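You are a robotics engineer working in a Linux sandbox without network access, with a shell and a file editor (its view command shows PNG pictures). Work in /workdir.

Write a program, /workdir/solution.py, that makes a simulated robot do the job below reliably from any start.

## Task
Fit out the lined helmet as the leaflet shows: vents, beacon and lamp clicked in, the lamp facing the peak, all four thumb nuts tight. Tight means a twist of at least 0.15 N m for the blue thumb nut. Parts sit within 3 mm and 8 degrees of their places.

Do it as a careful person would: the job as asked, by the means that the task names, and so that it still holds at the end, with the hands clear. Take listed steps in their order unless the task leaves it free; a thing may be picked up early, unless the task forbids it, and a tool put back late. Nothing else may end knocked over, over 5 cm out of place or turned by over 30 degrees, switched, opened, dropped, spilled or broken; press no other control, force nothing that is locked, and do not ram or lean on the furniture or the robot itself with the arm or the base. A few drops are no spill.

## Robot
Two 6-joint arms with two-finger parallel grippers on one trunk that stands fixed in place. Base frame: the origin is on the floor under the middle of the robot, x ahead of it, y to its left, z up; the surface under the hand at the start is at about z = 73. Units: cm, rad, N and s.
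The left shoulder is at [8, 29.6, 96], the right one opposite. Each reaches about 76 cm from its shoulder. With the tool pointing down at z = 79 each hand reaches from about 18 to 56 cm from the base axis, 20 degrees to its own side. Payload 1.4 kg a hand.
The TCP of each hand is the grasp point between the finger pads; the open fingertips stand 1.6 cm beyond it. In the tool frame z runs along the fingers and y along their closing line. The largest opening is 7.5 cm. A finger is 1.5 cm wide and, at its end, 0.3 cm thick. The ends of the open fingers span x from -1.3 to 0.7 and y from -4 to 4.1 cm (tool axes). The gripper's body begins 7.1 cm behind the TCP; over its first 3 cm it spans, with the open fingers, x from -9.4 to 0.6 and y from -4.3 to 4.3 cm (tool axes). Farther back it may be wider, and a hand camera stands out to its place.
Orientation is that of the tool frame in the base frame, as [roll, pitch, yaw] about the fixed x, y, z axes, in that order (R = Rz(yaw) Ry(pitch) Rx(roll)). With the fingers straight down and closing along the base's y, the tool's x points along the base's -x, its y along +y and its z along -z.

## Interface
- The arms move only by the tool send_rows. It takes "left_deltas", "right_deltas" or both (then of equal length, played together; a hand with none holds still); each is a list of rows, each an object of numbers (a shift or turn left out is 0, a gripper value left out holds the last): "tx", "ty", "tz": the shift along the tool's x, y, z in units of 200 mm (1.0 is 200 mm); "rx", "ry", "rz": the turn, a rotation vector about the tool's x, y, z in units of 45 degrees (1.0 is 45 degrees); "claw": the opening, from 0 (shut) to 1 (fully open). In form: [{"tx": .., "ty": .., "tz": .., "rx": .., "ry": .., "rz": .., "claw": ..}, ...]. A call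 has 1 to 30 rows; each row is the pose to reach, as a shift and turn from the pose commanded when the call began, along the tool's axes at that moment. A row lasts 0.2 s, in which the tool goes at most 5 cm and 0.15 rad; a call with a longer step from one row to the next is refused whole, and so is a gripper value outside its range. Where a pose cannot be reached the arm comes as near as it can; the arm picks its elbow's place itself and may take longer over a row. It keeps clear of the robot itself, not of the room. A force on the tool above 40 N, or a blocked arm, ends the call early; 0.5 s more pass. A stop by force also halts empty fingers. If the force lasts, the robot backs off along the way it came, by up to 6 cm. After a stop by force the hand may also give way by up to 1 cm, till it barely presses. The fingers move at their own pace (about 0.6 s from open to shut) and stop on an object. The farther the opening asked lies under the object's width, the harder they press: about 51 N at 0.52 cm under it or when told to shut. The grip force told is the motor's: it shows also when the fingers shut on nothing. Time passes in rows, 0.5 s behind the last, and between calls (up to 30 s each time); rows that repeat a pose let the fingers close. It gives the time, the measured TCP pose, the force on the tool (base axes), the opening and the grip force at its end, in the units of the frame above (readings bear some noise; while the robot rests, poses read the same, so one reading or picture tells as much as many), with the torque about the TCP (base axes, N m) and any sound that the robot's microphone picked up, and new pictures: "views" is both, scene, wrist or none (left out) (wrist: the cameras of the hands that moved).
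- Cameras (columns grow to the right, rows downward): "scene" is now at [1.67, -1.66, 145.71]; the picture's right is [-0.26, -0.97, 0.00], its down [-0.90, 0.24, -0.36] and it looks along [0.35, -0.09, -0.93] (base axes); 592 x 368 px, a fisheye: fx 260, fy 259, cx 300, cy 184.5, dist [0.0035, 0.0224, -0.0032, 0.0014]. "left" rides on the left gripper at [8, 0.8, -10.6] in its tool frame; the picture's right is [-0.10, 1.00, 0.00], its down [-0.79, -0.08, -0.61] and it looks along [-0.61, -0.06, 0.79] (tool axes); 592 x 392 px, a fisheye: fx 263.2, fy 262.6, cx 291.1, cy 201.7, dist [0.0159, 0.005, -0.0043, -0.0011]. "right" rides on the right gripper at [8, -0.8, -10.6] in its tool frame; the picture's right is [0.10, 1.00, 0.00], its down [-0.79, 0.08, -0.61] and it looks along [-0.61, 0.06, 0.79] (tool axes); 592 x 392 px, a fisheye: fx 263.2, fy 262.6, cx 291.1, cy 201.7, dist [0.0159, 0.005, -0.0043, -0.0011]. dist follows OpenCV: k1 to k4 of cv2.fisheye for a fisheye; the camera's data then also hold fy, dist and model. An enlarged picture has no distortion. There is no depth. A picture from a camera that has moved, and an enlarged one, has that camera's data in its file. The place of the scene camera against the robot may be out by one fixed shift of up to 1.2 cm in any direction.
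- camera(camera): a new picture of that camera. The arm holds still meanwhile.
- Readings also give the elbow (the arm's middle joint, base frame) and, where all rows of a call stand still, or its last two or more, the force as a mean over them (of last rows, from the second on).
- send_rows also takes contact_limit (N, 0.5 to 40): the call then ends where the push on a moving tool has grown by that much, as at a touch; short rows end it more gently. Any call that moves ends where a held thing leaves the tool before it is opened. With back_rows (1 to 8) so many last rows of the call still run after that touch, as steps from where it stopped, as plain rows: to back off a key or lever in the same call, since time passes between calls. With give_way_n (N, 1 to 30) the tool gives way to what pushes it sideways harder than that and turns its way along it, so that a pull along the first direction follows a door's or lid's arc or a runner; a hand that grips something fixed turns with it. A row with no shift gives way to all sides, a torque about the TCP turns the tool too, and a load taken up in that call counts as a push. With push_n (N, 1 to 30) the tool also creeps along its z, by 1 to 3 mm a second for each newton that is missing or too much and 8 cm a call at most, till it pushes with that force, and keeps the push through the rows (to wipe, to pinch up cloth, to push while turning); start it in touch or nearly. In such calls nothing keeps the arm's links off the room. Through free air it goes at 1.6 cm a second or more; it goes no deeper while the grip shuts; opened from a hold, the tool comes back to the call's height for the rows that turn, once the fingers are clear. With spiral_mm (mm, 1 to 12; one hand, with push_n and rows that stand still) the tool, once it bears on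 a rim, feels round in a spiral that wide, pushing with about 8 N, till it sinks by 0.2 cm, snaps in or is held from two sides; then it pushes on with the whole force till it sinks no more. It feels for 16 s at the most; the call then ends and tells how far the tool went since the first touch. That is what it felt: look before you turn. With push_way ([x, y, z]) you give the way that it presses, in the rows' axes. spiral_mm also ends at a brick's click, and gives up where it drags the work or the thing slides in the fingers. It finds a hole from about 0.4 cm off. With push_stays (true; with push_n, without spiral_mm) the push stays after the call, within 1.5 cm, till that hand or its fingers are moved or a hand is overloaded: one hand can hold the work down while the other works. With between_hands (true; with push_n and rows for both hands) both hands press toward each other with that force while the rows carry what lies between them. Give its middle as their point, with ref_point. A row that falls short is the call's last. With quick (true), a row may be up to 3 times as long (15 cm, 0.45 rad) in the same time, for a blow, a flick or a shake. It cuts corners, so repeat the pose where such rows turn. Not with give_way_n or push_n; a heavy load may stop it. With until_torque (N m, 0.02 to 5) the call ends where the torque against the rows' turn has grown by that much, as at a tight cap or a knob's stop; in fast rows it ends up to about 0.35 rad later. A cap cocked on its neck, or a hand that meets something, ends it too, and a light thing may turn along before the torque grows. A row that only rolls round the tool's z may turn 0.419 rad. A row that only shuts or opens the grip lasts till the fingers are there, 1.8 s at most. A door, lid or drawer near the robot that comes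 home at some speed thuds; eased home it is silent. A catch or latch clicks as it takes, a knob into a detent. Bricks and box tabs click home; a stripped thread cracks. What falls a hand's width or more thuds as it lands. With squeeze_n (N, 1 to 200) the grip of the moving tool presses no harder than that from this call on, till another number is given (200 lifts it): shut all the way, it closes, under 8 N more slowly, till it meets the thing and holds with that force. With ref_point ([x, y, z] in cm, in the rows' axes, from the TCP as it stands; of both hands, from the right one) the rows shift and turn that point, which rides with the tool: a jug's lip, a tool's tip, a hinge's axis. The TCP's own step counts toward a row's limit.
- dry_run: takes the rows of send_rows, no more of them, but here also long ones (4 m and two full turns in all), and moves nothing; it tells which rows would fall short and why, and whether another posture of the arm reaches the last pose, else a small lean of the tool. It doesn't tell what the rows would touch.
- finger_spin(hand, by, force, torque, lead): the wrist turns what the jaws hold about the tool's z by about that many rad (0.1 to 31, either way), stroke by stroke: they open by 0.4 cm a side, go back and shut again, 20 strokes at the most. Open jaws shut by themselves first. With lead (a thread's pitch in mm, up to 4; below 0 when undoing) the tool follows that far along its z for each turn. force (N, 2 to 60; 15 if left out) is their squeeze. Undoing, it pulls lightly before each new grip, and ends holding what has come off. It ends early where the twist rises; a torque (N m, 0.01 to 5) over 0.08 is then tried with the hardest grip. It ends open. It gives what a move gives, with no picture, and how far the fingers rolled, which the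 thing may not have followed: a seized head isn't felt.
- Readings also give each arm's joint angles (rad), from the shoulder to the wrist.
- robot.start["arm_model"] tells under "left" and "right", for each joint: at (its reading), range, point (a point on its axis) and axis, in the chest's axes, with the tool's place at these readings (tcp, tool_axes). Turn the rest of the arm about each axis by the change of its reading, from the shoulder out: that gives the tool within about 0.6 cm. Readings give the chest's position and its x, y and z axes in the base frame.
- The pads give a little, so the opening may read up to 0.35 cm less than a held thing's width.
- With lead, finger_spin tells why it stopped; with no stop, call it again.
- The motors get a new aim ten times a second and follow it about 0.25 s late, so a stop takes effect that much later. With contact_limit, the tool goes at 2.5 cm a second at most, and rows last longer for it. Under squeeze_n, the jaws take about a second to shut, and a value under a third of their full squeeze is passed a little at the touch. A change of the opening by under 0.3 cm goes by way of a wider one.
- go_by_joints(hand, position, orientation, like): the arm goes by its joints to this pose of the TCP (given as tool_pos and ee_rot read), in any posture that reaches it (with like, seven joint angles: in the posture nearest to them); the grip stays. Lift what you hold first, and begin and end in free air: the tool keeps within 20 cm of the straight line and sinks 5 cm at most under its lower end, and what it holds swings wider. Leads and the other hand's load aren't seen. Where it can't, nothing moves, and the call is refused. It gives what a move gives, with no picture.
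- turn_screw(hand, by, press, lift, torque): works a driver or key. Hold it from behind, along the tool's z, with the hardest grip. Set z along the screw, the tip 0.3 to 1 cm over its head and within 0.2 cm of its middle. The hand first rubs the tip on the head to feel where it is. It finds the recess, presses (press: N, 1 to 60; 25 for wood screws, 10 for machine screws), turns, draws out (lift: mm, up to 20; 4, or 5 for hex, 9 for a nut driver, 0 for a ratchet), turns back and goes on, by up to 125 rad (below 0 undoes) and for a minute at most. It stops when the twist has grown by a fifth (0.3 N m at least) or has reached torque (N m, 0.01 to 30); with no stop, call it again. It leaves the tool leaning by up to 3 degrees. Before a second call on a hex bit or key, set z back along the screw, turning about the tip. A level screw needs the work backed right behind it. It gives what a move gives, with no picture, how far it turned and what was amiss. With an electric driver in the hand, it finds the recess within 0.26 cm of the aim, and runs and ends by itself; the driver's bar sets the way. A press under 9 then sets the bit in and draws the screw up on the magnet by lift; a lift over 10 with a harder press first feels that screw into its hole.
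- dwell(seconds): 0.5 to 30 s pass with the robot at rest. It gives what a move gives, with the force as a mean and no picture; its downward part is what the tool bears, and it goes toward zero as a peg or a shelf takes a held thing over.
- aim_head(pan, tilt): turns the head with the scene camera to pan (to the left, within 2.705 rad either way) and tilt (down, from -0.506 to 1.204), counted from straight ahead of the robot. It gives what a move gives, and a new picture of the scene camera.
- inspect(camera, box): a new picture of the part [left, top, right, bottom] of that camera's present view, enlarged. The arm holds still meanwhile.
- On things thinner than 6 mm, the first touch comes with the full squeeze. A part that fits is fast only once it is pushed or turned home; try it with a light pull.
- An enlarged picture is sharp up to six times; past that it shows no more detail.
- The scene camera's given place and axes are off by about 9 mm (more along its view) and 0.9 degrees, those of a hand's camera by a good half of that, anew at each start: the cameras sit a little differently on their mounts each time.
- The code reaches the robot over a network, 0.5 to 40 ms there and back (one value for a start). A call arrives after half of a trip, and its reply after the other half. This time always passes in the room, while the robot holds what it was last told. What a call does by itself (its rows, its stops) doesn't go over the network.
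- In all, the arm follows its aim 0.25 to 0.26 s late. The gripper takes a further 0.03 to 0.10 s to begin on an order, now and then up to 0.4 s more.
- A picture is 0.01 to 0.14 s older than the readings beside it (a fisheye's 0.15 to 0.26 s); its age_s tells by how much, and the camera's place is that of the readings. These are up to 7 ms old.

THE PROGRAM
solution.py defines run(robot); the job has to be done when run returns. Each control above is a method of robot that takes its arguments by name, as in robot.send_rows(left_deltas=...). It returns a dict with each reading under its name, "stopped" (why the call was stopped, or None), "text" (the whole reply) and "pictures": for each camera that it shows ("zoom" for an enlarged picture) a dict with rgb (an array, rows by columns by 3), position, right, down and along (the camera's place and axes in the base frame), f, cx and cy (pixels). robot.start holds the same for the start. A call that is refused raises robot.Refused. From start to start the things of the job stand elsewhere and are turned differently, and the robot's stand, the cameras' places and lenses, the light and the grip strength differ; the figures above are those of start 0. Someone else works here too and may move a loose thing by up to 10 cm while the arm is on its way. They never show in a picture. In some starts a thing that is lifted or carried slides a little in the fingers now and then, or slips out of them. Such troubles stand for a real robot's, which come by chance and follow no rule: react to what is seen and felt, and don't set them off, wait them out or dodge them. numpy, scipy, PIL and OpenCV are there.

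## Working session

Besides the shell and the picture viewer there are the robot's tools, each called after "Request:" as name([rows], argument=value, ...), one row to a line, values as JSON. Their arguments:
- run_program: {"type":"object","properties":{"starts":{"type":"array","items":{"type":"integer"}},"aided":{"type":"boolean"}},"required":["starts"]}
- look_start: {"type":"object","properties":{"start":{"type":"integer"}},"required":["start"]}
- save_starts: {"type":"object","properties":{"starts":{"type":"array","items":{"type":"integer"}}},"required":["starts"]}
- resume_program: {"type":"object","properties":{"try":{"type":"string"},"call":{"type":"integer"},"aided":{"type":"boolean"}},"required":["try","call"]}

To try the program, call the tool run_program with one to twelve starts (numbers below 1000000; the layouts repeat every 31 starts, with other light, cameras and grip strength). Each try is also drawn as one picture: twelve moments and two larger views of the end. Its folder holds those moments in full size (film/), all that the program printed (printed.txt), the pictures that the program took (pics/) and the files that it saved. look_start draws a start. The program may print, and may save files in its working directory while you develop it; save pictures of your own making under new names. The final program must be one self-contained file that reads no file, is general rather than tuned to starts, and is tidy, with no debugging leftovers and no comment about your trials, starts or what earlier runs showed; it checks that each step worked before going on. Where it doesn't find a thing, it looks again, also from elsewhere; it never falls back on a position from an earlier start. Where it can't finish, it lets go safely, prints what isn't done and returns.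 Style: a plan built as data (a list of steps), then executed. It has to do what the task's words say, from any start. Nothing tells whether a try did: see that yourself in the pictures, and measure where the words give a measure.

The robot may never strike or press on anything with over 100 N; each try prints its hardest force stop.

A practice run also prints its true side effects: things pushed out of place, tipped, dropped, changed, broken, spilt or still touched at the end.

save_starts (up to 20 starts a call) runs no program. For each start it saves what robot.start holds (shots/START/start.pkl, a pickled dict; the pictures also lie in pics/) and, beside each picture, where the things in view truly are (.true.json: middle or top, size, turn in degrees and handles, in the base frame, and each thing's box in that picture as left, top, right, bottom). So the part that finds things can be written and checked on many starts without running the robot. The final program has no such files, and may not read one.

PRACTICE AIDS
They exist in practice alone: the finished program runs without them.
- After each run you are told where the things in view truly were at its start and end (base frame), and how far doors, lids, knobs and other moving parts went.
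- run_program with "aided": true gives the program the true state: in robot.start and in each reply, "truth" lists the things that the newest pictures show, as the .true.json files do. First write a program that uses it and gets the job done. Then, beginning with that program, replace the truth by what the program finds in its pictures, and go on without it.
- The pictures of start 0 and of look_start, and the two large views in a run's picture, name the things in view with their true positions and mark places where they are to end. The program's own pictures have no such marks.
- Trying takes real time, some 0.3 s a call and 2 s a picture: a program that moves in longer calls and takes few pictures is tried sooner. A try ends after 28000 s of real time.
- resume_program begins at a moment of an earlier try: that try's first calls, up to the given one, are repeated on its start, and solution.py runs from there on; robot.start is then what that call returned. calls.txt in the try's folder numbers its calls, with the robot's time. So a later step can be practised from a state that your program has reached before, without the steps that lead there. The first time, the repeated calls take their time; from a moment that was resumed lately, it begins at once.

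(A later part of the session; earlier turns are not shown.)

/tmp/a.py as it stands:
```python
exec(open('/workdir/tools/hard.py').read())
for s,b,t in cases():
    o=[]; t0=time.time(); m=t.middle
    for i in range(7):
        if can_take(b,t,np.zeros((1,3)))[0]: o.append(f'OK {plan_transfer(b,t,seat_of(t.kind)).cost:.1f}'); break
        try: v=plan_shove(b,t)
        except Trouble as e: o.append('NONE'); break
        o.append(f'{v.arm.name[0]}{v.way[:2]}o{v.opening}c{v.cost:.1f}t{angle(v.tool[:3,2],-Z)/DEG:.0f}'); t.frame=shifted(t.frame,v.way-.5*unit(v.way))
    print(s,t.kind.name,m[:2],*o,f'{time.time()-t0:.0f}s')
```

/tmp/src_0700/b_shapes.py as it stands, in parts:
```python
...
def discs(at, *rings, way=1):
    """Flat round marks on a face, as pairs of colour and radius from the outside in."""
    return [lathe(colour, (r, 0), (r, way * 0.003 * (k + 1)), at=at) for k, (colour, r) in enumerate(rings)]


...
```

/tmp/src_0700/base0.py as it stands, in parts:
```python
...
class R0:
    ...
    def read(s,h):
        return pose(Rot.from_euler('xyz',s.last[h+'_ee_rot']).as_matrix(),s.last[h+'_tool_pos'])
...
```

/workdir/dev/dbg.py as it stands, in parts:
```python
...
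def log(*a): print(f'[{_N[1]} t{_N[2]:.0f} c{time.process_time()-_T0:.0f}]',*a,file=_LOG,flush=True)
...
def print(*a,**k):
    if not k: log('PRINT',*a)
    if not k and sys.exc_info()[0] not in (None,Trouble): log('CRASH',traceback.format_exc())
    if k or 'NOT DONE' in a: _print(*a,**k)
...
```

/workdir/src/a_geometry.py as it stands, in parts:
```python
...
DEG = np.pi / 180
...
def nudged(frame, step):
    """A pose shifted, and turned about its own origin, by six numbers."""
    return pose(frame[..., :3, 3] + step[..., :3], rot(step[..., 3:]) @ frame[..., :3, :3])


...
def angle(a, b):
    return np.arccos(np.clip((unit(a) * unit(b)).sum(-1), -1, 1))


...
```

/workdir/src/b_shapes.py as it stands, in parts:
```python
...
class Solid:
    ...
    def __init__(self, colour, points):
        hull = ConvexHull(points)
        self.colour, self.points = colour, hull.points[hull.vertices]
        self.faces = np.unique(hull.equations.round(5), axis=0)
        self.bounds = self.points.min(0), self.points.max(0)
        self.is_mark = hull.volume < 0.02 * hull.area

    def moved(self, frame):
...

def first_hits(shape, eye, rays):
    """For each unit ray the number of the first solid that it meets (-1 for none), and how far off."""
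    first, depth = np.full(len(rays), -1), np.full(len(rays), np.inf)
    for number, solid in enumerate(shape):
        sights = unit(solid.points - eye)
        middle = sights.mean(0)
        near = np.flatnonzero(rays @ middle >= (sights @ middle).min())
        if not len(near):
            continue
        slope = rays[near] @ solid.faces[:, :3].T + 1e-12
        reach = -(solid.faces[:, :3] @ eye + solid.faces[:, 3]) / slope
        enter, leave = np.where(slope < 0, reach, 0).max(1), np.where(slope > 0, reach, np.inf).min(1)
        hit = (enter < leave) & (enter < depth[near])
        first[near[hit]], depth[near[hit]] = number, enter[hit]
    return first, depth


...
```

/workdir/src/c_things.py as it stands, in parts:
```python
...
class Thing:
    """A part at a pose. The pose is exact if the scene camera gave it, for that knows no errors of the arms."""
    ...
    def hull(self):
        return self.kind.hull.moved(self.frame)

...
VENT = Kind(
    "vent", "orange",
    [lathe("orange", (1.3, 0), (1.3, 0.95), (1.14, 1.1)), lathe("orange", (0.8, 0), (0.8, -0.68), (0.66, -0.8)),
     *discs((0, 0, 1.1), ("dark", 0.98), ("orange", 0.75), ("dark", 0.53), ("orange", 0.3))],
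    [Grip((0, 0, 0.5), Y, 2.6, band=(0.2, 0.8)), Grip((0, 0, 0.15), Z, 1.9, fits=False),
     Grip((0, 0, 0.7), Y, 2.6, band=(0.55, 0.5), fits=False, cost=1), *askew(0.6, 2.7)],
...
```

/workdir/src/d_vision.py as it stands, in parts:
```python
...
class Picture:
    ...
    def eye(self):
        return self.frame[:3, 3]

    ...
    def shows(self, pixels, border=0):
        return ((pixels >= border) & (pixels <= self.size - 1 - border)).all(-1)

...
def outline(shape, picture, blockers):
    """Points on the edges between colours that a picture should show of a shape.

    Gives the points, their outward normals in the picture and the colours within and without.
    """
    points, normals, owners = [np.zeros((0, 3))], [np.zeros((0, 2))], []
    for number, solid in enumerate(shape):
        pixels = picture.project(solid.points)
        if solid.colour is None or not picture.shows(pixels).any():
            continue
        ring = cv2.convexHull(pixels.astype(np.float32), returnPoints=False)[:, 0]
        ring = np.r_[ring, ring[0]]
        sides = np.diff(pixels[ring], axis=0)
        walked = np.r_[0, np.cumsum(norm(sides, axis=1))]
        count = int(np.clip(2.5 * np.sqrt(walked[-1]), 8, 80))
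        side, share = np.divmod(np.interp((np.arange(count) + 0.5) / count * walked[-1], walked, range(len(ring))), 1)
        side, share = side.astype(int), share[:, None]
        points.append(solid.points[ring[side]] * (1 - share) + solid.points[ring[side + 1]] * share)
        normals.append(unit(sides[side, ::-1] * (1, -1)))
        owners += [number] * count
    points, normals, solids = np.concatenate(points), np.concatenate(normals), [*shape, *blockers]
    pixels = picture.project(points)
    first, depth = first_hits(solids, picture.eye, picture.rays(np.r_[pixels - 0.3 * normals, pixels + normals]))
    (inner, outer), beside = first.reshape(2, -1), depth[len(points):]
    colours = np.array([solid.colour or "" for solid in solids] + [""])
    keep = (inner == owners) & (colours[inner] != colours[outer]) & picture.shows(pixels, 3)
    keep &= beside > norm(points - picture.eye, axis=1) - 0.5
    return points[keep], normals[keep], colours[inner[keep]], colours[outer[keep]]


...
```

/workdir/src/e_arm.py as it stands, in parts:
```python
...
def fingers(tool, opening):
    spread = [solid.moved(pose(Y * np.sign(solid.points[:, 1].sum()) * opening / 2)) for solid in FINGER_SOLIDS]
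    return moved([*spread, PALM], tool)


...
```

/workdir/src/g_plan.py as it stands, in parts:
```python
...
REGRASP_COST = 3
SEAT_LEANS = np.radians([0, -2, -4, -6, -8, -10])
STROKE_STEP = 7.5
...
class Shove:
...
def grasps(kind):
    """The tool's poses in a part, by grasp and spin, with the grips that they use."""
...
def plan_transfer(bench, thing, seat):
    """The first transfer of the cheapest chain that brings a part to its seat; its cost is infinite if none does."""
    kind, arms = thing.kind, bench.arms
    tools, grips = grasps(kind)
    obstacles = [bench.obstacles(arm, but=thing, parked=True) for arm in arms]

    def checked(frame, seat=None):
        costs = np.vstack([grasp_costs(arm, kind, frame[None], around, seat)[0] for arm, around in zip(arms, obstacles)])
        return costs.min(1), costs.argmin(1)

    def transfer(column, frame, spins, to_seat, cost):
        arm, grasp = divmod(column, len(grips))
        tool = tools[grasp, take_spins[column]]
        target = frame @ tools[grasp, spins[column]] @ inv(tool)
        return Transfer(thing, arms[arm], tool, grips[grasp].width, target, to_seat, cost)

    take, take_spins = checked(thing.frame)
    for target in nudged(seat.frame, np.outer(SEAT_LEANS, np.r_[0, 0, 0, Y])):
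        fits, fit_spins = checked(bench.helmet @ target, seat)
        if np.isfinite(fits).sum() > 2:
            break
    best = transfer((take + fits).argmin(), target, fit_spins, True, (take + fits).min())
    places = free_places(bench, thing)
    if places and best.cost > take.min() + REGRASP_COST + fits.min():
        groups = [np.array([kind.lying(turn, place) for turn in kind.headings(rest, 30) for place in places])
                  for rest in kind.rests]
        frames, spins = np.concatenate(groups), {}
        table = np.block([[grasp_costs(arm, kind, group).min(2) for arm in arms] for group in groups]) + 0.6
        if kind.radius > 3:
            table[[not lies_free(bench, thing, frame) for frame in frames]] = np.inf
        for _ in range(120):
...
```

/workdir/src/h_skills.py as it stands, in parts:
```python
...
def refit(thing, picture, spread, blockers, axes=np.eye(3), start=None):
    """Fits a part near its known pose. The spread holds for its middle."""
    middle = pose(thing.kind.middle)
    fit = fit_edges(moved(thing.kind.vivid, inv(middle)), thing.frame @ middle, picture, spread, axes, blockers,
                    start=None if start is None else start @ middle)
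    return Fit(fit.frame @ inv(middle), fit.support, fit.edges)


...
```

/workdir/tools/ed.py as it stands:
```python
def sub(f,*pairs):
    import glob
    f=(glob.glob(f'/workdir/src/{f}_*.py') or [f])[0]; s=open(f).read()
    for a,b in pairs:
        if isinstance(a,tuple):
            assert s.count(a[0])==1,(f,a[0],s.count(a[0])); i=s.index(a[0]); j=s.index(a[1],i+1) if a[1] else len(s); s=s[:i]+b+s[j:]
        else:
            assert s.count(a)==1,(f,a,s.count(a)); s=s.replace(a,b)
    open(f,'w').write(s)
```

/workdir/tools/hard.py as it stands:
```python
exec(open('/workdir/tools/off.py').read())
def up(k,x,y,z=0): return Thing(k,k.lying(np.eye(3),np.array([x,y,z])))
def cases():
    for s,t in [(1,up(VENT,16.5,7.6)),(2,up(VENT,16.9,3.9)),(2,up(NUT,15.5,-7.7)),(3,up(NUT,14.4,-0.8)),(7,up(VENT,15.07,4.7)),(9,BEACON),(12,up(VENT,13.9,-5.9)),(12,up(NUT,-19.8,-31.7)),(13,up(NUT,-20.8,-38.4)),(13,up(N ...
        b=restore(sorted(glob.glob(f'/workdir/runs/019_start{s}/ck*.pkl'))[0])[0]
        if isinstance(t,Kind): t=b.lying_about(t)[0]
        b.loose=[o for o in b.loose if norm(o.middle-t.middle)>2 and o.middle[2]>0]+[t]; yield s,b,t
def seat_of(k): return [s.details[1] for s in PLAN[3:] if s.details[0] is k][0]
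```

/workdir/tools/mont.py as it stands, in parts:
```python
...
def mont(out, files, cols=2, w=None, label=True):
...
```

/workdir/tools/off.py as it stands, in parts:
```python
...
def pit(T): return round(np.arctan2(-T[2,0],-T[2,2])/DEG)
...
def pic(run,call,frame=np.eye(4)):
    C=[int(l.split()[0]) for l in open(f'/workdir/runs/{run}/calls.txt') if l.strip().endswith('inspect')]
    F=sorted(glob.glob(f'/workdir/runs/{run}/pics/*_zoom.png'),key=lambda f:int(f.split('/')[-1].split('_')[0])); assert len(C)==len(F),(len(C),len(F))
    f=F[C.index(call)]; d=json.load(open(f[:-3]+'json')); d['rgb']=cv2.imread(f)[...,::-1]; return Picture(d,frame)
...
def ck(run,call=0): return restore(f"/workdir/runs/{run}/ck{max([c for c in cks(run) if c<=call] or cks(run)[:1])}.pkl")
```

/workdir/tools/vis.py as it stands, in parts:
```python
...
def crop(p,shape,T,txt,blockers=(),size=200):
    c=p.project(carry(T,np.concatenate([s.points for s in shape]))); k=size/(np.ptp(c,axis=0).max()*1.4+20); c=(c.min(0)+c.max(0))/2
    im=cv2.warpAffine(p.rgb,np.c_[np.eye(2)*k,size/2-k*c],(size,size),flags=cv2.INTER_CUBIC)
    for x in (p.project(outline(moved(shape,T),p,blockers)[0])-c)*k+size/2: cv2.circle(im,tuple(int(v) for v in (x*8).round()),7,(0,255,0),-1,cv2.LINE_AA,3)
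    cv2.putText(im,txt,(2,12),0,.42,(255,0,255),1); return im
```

```bash
cd /workdir && export OMP_NUM_THREADS=1 && cat > /tmp/e1.py <<'EOF'
import sys; sys.path.insert(0,'tools')
from ed import sub
sub('g',
(('    for target in nudged(seat.frame','    places = free_places'),'''    targets = nudged(seat.frame, np.outer(SEAT_LEANS, np.r_[0, 0, 0, -DEG * Y]))
    fits, fit_spins = map(np.array, zip(*(checked(bench.helmet @ target, seat) for target in targets)))
    fits += SEAT_LEANS[:, None]
    lean, column = np.unravel_index((take + fits).argmin(), fits.shape)
    best, fits = transfer(column, targets[lean], fit_spins[lean], True, (take + fits).min()), fits.min(0)
'''),
('np.radians([0, -2, -4, -6, -8, -10])','np.array([0, 2, 5, 8])'),
('''    """The first transfer of the cheapest chain that brings a part to its seat; its cost is infinite if none does."""''',
'''    """The first transfer of the cheapest chain that brings a part to its seat; its cost is infinite if none does.

    On a seat that is hard to reach, the part may lean some degrees toward the robot.
    """'''))
sub('b',('''        self.is_mark = hull.volume < 0.02 * hull.area
''','''        self.is_mark, self.is_glossy = hull.volume < 0.02 * hull.area, False
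'''),
('''def first_hits(''','''def glossy(marks):
    """Marks that are lost in the sheen of their face when it is seen at a low angle."""
    for mark in marks:
        mark.is_glossy = True
    return marks


def first_hits('''))
sub('c',('*discs((0, 0, 1.1), ("dark", 0.98), ("orange", 0.75), ("dark", 0.53), ("orange", 0.3))]','*glossy(discs((0, 0, 1.1), ("dark", 0.98), ("orange", 0.75), ("dark", 0.53), ("orange", 0.3)))]'))
sub('d',('''        if solid.colour is None or not picture.shows(pixels).any():
''','''        long, short = np.linalg.svd(pixels - pixels.mean(0), compute_uv=False)
        if solid.colour is None or not picture.shows(pixels).any() or solid.is_glossy and short < 0.3 * long:
'''))
EOF
python3 /tmp/e1.py; sed -i 's/PLAN\[3:\]/PLAN[3:-1]/' tools/hard.py; cat > /tmp/b.py <<'EOF'
exec(open('/workdir/tools/vis.py').read())
A=[]
for s,call,pitch in ((63,224,40),(63,227,40),(76,140,50),(76,195,50),(68,215,45),(69,275,40)):
    run=f'021_start{s}'; b,n=ck(run); arm=b.arms[0]; L=open(f'runs/{run}/log.txt').readlines()
    C=[int(l.split()[0][1:]) for l,m in zip(L,L[1:]) if 'refit' in l and ('helmet' in m or s==63)]; call=min(C,key=lambda c:abs(c-call))
    T,G=grasps(VENT); g=[t[0] for t,gr in zip(T,G) if gr.fits and pit(t[0])==pitch][0]
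    p=pic(run,call,g@arm.mount); th=Thing(VENT,np.eye(4)); bl=fingers(g,2.45)
    for sp in ([.12,.05,.12,.01,.04,.01],[.6,.1,.6,.06,.4,.06]):
        f=refit(th,p,sp,bl,g[:3,:3]); print(s,call,f.frame[:3,3],(angle(f.frame[:3,2],Z)/DEG).round(1),round(f.support,2),end=' | ')
    print(); A.append(crop(p,VENT.shape,f.frame,'',bl,260))
mont('/tmp/m.png',A,6,label=False)
EOF
python3 /tmp/b.py & python3 /tmp/a.py | cut -c1-200 > /tmp/a.out; wait; cat /tmp/a.out
```

```text
63 224 [ 0.24 -0.02  0.24] 2.2 0.77 | 63 224 [ 1.93 -0.1  -0.53] 10.8 0.6 | 
63 227 [ 0.17 -0.01  0.27] 1.9 0.62 | 63 227 [ 1.54 -0.16 -0.35] 7.9 0.54 | 
76 144 [ 0.25 -0.01  0.34] 0.9 0.69 | 76 144 [-0.23  0.22 -0.04] 36.3 0.18 | 
76 191 [-0.07 -0.01  0.03] 2.4 0.84 | 76 191 [-0.1  -0.01  0.04] 2.4 0.83 | 
68 214 [ 0.09 -0.    0.16] 0.1 0.09 | 68 214 [ 1.37 -0.06  0.02] 22.8 0.38 | 
69 259 [ 0.08 -0.03 -0.  ] 1.7 0.8 | 69 259 [ 0.1  -0.04 -0.01] 1.5 0.81 | 
1 vent [16.5  7.6] OK 10.9 3s
2 vent [16.9  3.9] r[0.  1.7]o0.9c1.9t53 OK 7.6 7s
2 thumb nut [15.5 -7.7] OK 2.7 0s
3 thumb nut [14.4 -0.8] r[0.  1.3]o0.9c2.9t49 NONE 16s
7 vent [15.07  4.7 ] OK 5.3 0s
9 beacon [20.68 33.48] OK 10.3 3s
12 vent [13.9 -5.9] OK 6.7 2s
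12 thumb nut [-19.8 -31.7] OK 1.6 0s
13 thumb nut [-20.8 -38.4] r[0. 3.]o0c0.0t43 r[0. 3.]o0c0.0t46 r[0. 3.]o0c0.0t48 r[0. 3.]o0c0.0t49 OK 9.8 24s
13 thumb nut [-20.3  -6.6] NONE 6s
14 vent [16.3  9.1] NONE 1s
14 vent [11.9 30.4] OK 7.4 2s
14 rail [-18.8  -34.18] OK 8.4 0s
15 vent [13.8 -4.1] OK 7.1 2s
```

View /tmp/m.png

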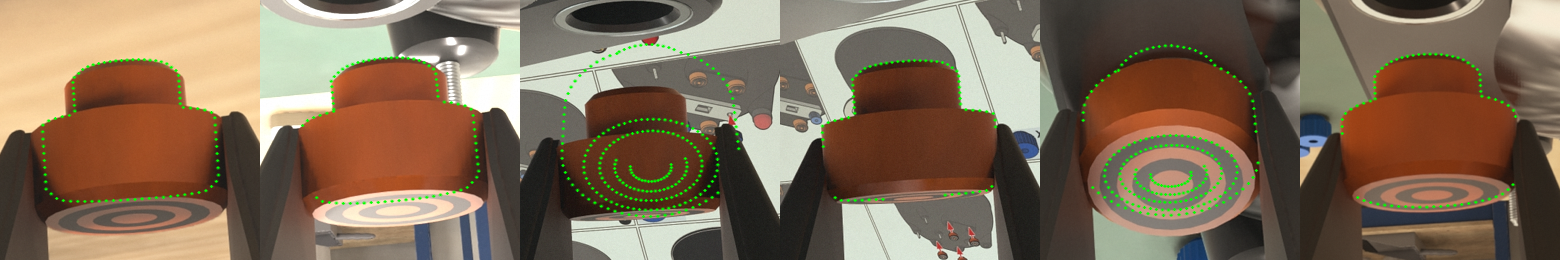

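```bash
cd /workdir; wc -l src/*.py; ls tools runs
```

```text
    97 src/a_geometry.py
    92 src/b_shapes.py
    93 src/base0.py
   183 src/c_things.py
   226 src/d_vision.py
   296 src/e_arm.py
   327 src/f_bench.py
   283 src/g_plan.py
   249 src/h_skills.py
   152 src/i_fitting.py
   113 src/j_job.py
  2111 total
runs:
002_start0
003_start0
003_start15
003_start3
003_start8
004_start15
004_start46
005_start0
005_start10
005_start3
006_start1
006_start9
007_start4
007_start8
008_start15
008_start3
009_start15
010_start15
011_start15
012_start15
013_start15
014_start15
015_start15
016_start15
017_start15
018_start15
018_start4
019_start1
019_start11
019_start12
019_start13
019_start14
019_start15
019_start2
019_start3
019_start7
019_start9
020_start31
020_start33
020_start34
020_start35
020_start36
020_start37
020_start39
020_start40
020_start41
020_start43
020_start44
020_start45
021_start62
021_start63
021_start64
021_start65
021_start67
021_start68
021_start69
021_start70
021_start71
021_start73
021_start74
021_start76

tools:
ba.py
ba2.py
ba3.py
board.py
body.py
body2.py
build.py
cam.py
carve.py
chroma.py
data.py
dims.py
ed.py
feas.py
fing.py
hard.py
kin1.py
lay.py
lg.sh
lint.py
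mont.py
off.py
plot.py
seats.py
slice.py
stiff.py
stud.py
vis.py
```

```bash
cd /workdir; cat src/a_*.py src/b_*.py src/c_*.py
```

```text
"""Fits out the lined helmet: vents, beacon, rail, peak, four thumb nuts and lamp.

Lengths are in cm. Places are given in the bench frame: its origin is on the table under the
middle of the helmet, z is up and the peak points along -y. Poses are 4 x 4 matrices.
"""
import copy
from dataclasses import dataclass
from functools import cache
from itertools import product

import cv2
import numpy as np
from numpy.linalg import inv, norm
from scipy.linalg import block_diag
from scipy.optimize import least_squares
from scipy.spatial import ConvexHull
from scipy.spatial.transform import Rotation

# ---------------------------------------------------------------------------- geometry

X, Y, Z = np.eye(3)
DEG = np.pi / 180


class Trouble(Exception):
    """A move or a look did not work out; the step may be tried anew."""


def rot(vector):
    """Rotation matrices of rotation vectors."""
    vector = np.asarray(vector, float)
    return Rotation.from_rotvec(vector.reshape(-1, 3)).as_matrix().reshape(vector.shape + (3,))


def about(axis, degrees):
    """Rotation matrices about one axis."""
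    return rot(np.multiply.outer(np.radians(degrees), axis))


def rotvec(matrix):
    return Rotation.from_matrix(matrix).as_rotvec()


def pose(place=(0, 0, 0), turn=np.eye(3)):
    place = np.asarray(place, float)
    result = np.zeros(np.broadcast_shapes(place.shape[:-1], turn.shape[:-2]) + (4, 4))
    result[..., :3, :3], result[..., :3, 3], result[..., 3, 3] = turn, place, 1
    return result


def carry(frame, points):
    """Points of a frame, as seen from outside it."""
    points = np.asarray(points, float)
    if points.ndim == 1:
        return frame[..., :3, :3] @ points + frame[..., :3, 3]
    return points @ np.swapaxes(frame[..., :3, :3], -1, -2) + frame[..., None, :3, 3]


def shifted(frame, shift):
    return pose(frame[..., :3, 3] + shift, frame[..., :3, :3])


def nudged(frame, step):
    """A pose shifted, and turned about its own origin, by six numbers."""
    return pose(frame[..., :3, 3] + step[..., :3], rot(step[..., 3:]) @ frame[..., :3, :3])


def step_between(start, end):
    """The six numbers that nudge one pose into another."""
    return np.r_[end[:3, 3] - start[:3, 3], rotvec(end[:3, :3] @ start[:3, :3].T)]


def unit(vector):
    return vector / (norm(vector, axis=-1, keepdims=True) + 1e-12)


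def angle(a, b):
    return np.arccos(np.clip((unit(a) * unit(b)).sum(-1), -1, 1))


def tipped(start, end):
    """The least turn that takes one direction to another."""
    return rot(unit(np.cross(start, end + np.array([2, 3, 5]) * 1e-8)) * angle(start, end))


def ramp(value, low, high):
    return np.clip((value - low) / (high - low), 0, 1)


def ball(middle, radius):
    return middle + radius * unit(np.array(list(product((-1, 0, 1), repeat=3))))


def circle(count):
    return about(Z, np.arange(count) * 360 / count) @ X


# ---------------------------------------------------------------------------- shapes

class Solid:
    """A convex piece of a thing. One without a colour only hides what lies behind it."""

    def __init__(self, colour, points):
        hull = ConvexHull(points)
        self.colour, self.points = colour, hull.points[hull.vertices]
        self.faces = np.unique(hull.equations.round(5), axis=0)
        self.bounds = self.points.min(0), self.points.max(0)
        self.is_mark, self.is_glossy = hull.volume < 0.02 * hull.area, False

    def moved(self, frame):
        other = copy.copy(self)
        other.points, other.faces = carry(frame, self.points), self.faces @ inv(frame)
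        other.bounds = other.points.min(0), other.points.max(0)
        return other


def moved(shape, frame):
    return [solid.moved(frame) for solid in shape]


def lathe(colour, *profile, at=(0, 0, 0)):
    """A round solid through pairs of radius and height."""
    return Solid(colour, np.concatenate([circle(36) * r + Z * z + at for r, z in profile]))


def box(*spans, colour=None):
    return Solid(colour, np.array(list(product(*spans)), float))


def slab(colour, half_x, half_y, low, high, corner, at=(0, 0, 0)):
    """A box with rounded upright edges."""
    rim = about(Z, np.arange(7.5, 360, 15)) @ X
    rim = rim * corner + np.sign(rim) * (half_x - corner, half_y - corner, 0) + at
    return Solid(colour, np.r_[rim + Z * low, rim + Z * high])


def cushion(colour, half, corner, at):
    """A box with all edges rounded."""
    ball = unit(np.array([way for way in product((-1, -1e-3, 1e-3, 1), repeat=3) if norm(way) > 0.5]))
    return Solid(colour, ball * corner + np.sign(ball) * (np.array(half) - corner) + at)


def discs(at, *rings, way=1):
    """Flat round marks on a face, as pairs of colour and radius from the outside in."""
    return [lathe(colour, (r, 0), (r, way * 0.003 * (k + 1)), at=at) for k, (colour, r) in enumerate(rings)]


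def glossy(marks):
    """Marks that are lost in the sheen of their face when it is seen at a low angle."""
    for mark in marks:
        mark.is_glossy = True
    return marks


def first_hits(shape, eye, rays):
    """For each unit ray the number of the first solid that it meets (-1 for none), and how far off."""
    first, depth = np.full(len(rays), -1), np.full(len(rays), np.inf)
    for number, solid in enumerate(shape):
        sights = unit(solid.points - eye)
        middle = sights.mean(0)
        near = np.flatnonzero(rays @ middle >= (sights @ middle).min())
        if not len(near):
            continue
        slope = rays[near] @ solid.faces[:, :3].T + 1e-12
        reach = -(solid.faces[:, :3] @ eye + solid.faces[:, 3]) / slope
        enter, leave = np.where(slope < 0, reach, 0).max(1), np.where(slope > 0, reach, np.inf).min(1)
        hit = (enter < leave) & (enter < depth[near])
        first[near[hit]], depth[near[hit]] = number, enter[hit]
    return first, depth


def clearances(shape, points, radii, enough=4.0):
    """How far balls stay from a shape, up to what is enough."""
    flat, sizes = points.reshape(-1, 3), np.broadcast_to(radii, points.shape[:-1]).ravel()
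    least = np.full(len(flat), enough, float)
    lows, highs = (np.ascontiguousarray(flat.T) + sign * (sizes + enough) for sign in (-1, 1))
    lowest, highest = lows.min(1, initial=np.inf), highs.max(1, initial=-np.inf)
    for solid in shape:
        low, high = solid.bounds
        if solid.is_mark or (high < lowest).any() or (low > highest).any():
            continue
        near = np.flatnonzero(((lows < high[:, None]) & (highs > low[:, None])).all(0))
        for first in range(0, len(near), 4000):
            some = near[first:first + 4000]
            away = (solid.faces[:, :3] @ flat[some].T + solid.faces[:, 3:]).max(0)
            least[some] = np.minimum(least[some], away - sizes[some])
    return least.reshape(points.shape[:-1])


# ---------------------------------------------------------------------------- the kit and the bench

@dataclass
class Grip:
    """Two opposite sides by which a part can be held.

    The fingertips stay within the band, a span of heights in the part. A grip that does not fit
    only serves to turn the part over or to fetch it out of a tight spot.
    """
    centre: tuple
    closing: np.ndarray
    width: float
    band: tuple = (-9, 9)
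    fits: bool = True
    cost: float = 0


class Kind:
    """A sort of part. Its own origin lies in the face that comes to rest on the helmet.

    Spins are the turns about z that leave it the same, rests the ways in which it lies on a
    table, the first of them upright, and leans other ways in which it may be propped up.
    The vivid shape leaves out the dark pieces, which are lost against the helmet.
    """

    def __init__(self, name, colour, shape, grips, spins, rests, leans=()):
        self.name, self.colour, self.shape, self.grips = name, colour, shape, grips
        self.spins, self.rests, self.is_round = about(Z, spins), np.array(rests), len(spins) > 2
        self.points = np.concatenate([solid.points for solid in shape])
        self.hull = Solid(None, self.points)
        self.vivid = [Solid(None, solid.points) if solid.colour == "dark" and not solid.is_mark else solid
                      for solid in shape]
        self.middle = (self.points.min(0) + self.points.max(0)) / 2
        self.radius = norm(self.points - self.middle, axis=1).max()
        faces = shape[0].faces
        self.partings = np.array([faces[(solid.points @ faces[:, :3].T + faces[:, 3]).min(0).argmax()]
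                                  for solid in shape])
        self.resting = [turn for rest in rests for turn in self.headings(rest)]
        self.leaning = [self.headings(lean) for lean in [rests[0], *leans]]

    def headings(self, rest, step=15):
        """A way of lying, turned every way on the table."""
        if self.is_round and abs(rest[2, 2]) > 0.999:
            return rest[None]
        return about(Z, range(0, 360, step)) @ rest

    def like(self, turn, other):
        """Of all turns that look the same as one, the nearest to another."""
        if self.is_round:
            return tipped(other[:, 2], turn[:, 2]) @ other
        return max(turn @ self.spins, key=lambda spun: np.trace(spun.T @ other))

    def difference(self, turn, other):
        return norm(rotvec(self.like(turn, other) @ other.T))

    def topple(self, turn):
        """The least turn that brings the part to rest on a flat surface."""
        ups = self.rests[:, 2]
        if self.is_round:
            ups = np.c_[np.outer(norm(ups[:, :2], axis=1), unit(turn[2, :2])), ups[:, 2]]
        return tipped(turn @ ups[(ups @ turn[2]).argmax()], Z)

    def lying(self, turn, under):
        """The pose of the part on a surface, with its middle over a point of that surface."""
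        return pose(under - np.r_[(turn @ self.middle)[:2], (self.points @ turn[2]).min()], turn)


@dataclass(eq=False)
class Thing:
    """A part at a pose. The pose is exact if the scene camera gave it, for that knows no errors of the arms."""
    kind: Kind
    frame: np.ndarray
    is_exact: bool = False

    @property
    def middle(self):
        return carry(self.frame, self.kind.middle)

    @property
    def shape(self):
        return moved(self.kind.shape, self.frame)

    @property
    def hull(self):
        return self.kind.hull.moved(self.frame)

    def touches(self, point):
        return clearances([self.hull], point[None], 0)[0] < 0.6


def peak_shape():
    def plate(points):
        return Solid("white", np.r_[points, points - 0.01 * Z])

    shape = []
    for y in (3.8, -3.8):
        shape += [lathe(None, (1.1, 0), (1.1, 1.2), at=(0, y, 0)), *discs((0, y, 1.2), ("white", 1.1), ("dark", 0.28))]
    s = np.linspace(-1, 1, 11)
    front = np.c_[8.5 - 2.05 * s ** 2 - 1.85 * s ** 4, 5.9 * s, np.full(11, 0.29)]
    shape.append(plate(np.r_[front, [(1.1, 4.8, 1.2), (1.1, -4.8, 1.2)]]))
    wing = np.array([(-0.08, 7.23, 0.35), (0.75, 6, 0.85), (4.6, 5.9, 0.29), (3.4, 4.9, 0.7), (1.1, 4.8, 1.2)])
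    shape += [plate(points * (1, side, 1)) for side in (1, -1) for points in (wing[:4], wing[1:])]
    return shape + [cushion("white", (2.25, 0.66, 1.1), 0.15, (3.6, 0, 1.85))]


def askew(height, *widths):
    """Grips across a round part that are more and more aslant to its axis."""
    return [Grip((0, 0, height), about(X, 11 * k) @ Y, width, fits=False, cost=1.5 * k) for k, width in enumerate(widths, 1)]


ROUND = range(0, 360, 15)
VENT = Kind(
    "vent", "orange",
    [lathe("orange", (1.3, 0), (1.3, 0.95), (1.14, 1.1)), lathe("orange", (0.8, 0), (0.8, -0.68), (0.66, -0.8)),
     *glossy(discs((0, 0, 1.1), ("dark", 0.98), ("orange", 0.75), ("dark", 0.53), ("orange", 0.3)))],
    [Grip((0, 0, 0.5), Y, 2.6, band=(0.2, 0.8)), Grip((0, 0, 0.15), Z, 1.9, fits=False),
     Grip((0, 0, 0.7), Y, 2.6, band=(0.55, 0.5), fits=False, cost=1), *askew(0.6, 2.7)],
    ROUND, about(Y, [0, 54, 90, 180]), about(Y, [22, 120, 152]))
BEACON = Kind(
    "beacon", "red",
    [lathe("dark", (1.4, 0), (1.4, 1.11)), lathe("dark", (0.6, 0), (0.6, -0.68), (0.48, -0.8)),
     lathe("red", (1.3, 1.11), (1.24, 1.9), (0.96, 2.35), (0.72, 2.52), (0, 2.61))],
    [Grip((0, 0, 0.6), Y, 2.8, band=(0.2, 1.3)), *askew(0.7, 2.9, 3)],
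    ROUND, about(Y, [0, 42, 90]), about(Y, [20, 68, 104, 130, 158, 180]))
NUT = Kind(
    "thumb nut", "blue",
    [lathe("blue", (1.07, 0.4), (1.07, 1.42)), lathe("blue", (0.74, 0), (0.74, 0.4)),
     lathe("bright blue", (1.04, 1.49), (1.04, 1.5)), *discs((0, 0, 1.5), ("dark", 0.28)),
     *discs((0, 0, 0), ("dark", 0.36), way=-1)],
    [Grip((0, 0, 0.9), Y, 2.2, band=(0.35, 1.2)), Grip((0, 0, 0.75), Z, 1.5, fits=False),
     *askew(1.15, 2.3)],
    ROUND, about(Y, [0, 90, 48, 180]), about(Y, [22, 120, 152]))
LAMP = Kind(
    "lamp", "yellow",
    [cushion("yellow", (1.58, 1.7, 1.5), 0.37, (-0.15, 0, 1.5)),
     box((-0.98, 0.98), (-0.58, 0.58), (-0.79, 0), colour="dark"),
     *moved([lathe("dark", (1.29, 1.43), (1.29, 2.13)), *discs((0, 0, 2.13), ("white", 1.08))],
            pose((0, 0, 1.56), about(Y, 90)))],
    [Grip((0, 0, 1.4), Y, 3.4), Grip((0.2, 0, 1.55), X, 3.85), Grip((0, 0, 1.1), Z, 3.8, fits=False)],
    [0], [*about(Y, [0, 90, 180, -90]), *about(X, [90, -90])], [*about(Y, [45, -50]), *about(X, [40, -40])])
RAIL = Kind(
    "rail", "white",
    [slab(None, 5.6, 1.6, 0, 0.88, 0.6), slab("white", 5.58, 1.59, 0.88, 0.89, 0.6),
     box((-1.02, 1.02), (-0.7, 0.7), (0.89, 0.893), colour="dark")],
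    [Grip((x, 0, 0.45), Y, 3.2, band=(0.22, 0.68)) for x in (0, 2, -2)],
    [0, 180], [np.eye(3)], about(Y, [12]))
PEAK = Kind(
    "peak", "white", peak_shape(),
    [Grip((3.2, 0, 2), Y, 1.45, band=(1.45, 9)), Grip((3.75, 0, 2), X, 4.9, band=(1.5, 9), cost=2.5)],
    [0], [np.eye(3)])
KIT = {VENT: 4, BEACON: 1, NUT: 4, LAMP: 1, PEAK: 1, RAIL: 1}

SOCKET_HEIGHT = 14.2
CROWN = np.array([0, 0, SOCKET_HEIGHT])
SOCKETS = [(x, y, 1.0) for x in (5.2, -5.2) for y in (-2.8, 3.2)] + [(0, 9.4, 0.8)]
STUDS = [(0, 4.2, 14.8, 16.6), (0, -4.2, 14.8, 16.6), (3.8, -9, 13, 15.1), (-3.8, -9, 13, 15.1)]


def helmet_shape():
    dome = [circle(24) * (11.1, 13.85, 0) * np.cos(up) ** 0.9 + Z * (1.2 + 12.9 * np.sin(up) ** 0.9)
            for up in np.linspace(0, 1.5, 8)]
    shape = [Solid(None, np.concatenate(dome)), lathe(None, (1.7, 8), (1.7, SOCKET_HEIGHT), at=(0, 9.4, 0))]
    shape += [slab(None, 1.7, 4.7, 9, SOCKET_HEIGHT, 1.69, at=(x, 0.2, 0)) for x in (5.2, -5.2)]
    for x, y, ring in SOCKETS:
        shape += discs((x, y, SOCKET_HEIGHT), ("white", ring + 0.085), ("dark", ring - 0.085))
    for x, y, foot, tip in STUDS:
        shape += [lathe(None, (1.1, 7), (1.1, foot), at=(x, y, 0)), lathe(None, (0.27, foot), (0.27, tip), at=(x, y, 0))]
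    return shape


HELMET = helmet_shape()
BOARD_X, BOARD_Y, BOARD_TOP = (-17.5, 12.5), (-40, 36), 1.2
TABLE_X, TABLE_Y = (-22.5, 57.5), (-62, 58)
SURFACES = [box(TABLE_X, TABLE_Y, (-10, 0)), box(BOARD_X, BOARD_Y, (-5, BOARD_TOP)),
            box((-1.9, 9.2), (22.2, 33.2), (-5, 2.8)), box((-10.3, -5.3), (22.2, 33.2), (-5, 2.8))]
FLOORS = [*SURFACES, box((-7.5, 7.5), (-15, 11.5), (13, SOCKET_HEIGHT))]
PEGS = [lathe(None, (0.9, 0), (0.9, 3.2), at=(x, y, 0)) for x in (8.9, -8.9) for y in (9.3, -9.3)]
WALLS = [box((-90, 90), (TABLE_Y[1], 90), (-10, 150)), box((TABLE_X[1], 90), (-150, 90), (-10, 150)),
         box((5, 90), (-150, TABLE_Y[0] - 3), (-10, 15))]
LEAFLET_FACE = np.array([(-9.65, 21, 0), (-9.65, -21, 0), (0, -21, 26.5), (0, 21, 26.5)])
LEAFLET = Solid(None, np.r_[LEAFLET_FACE, LEAFLET_FACE * (-1, 1, 1)])
```

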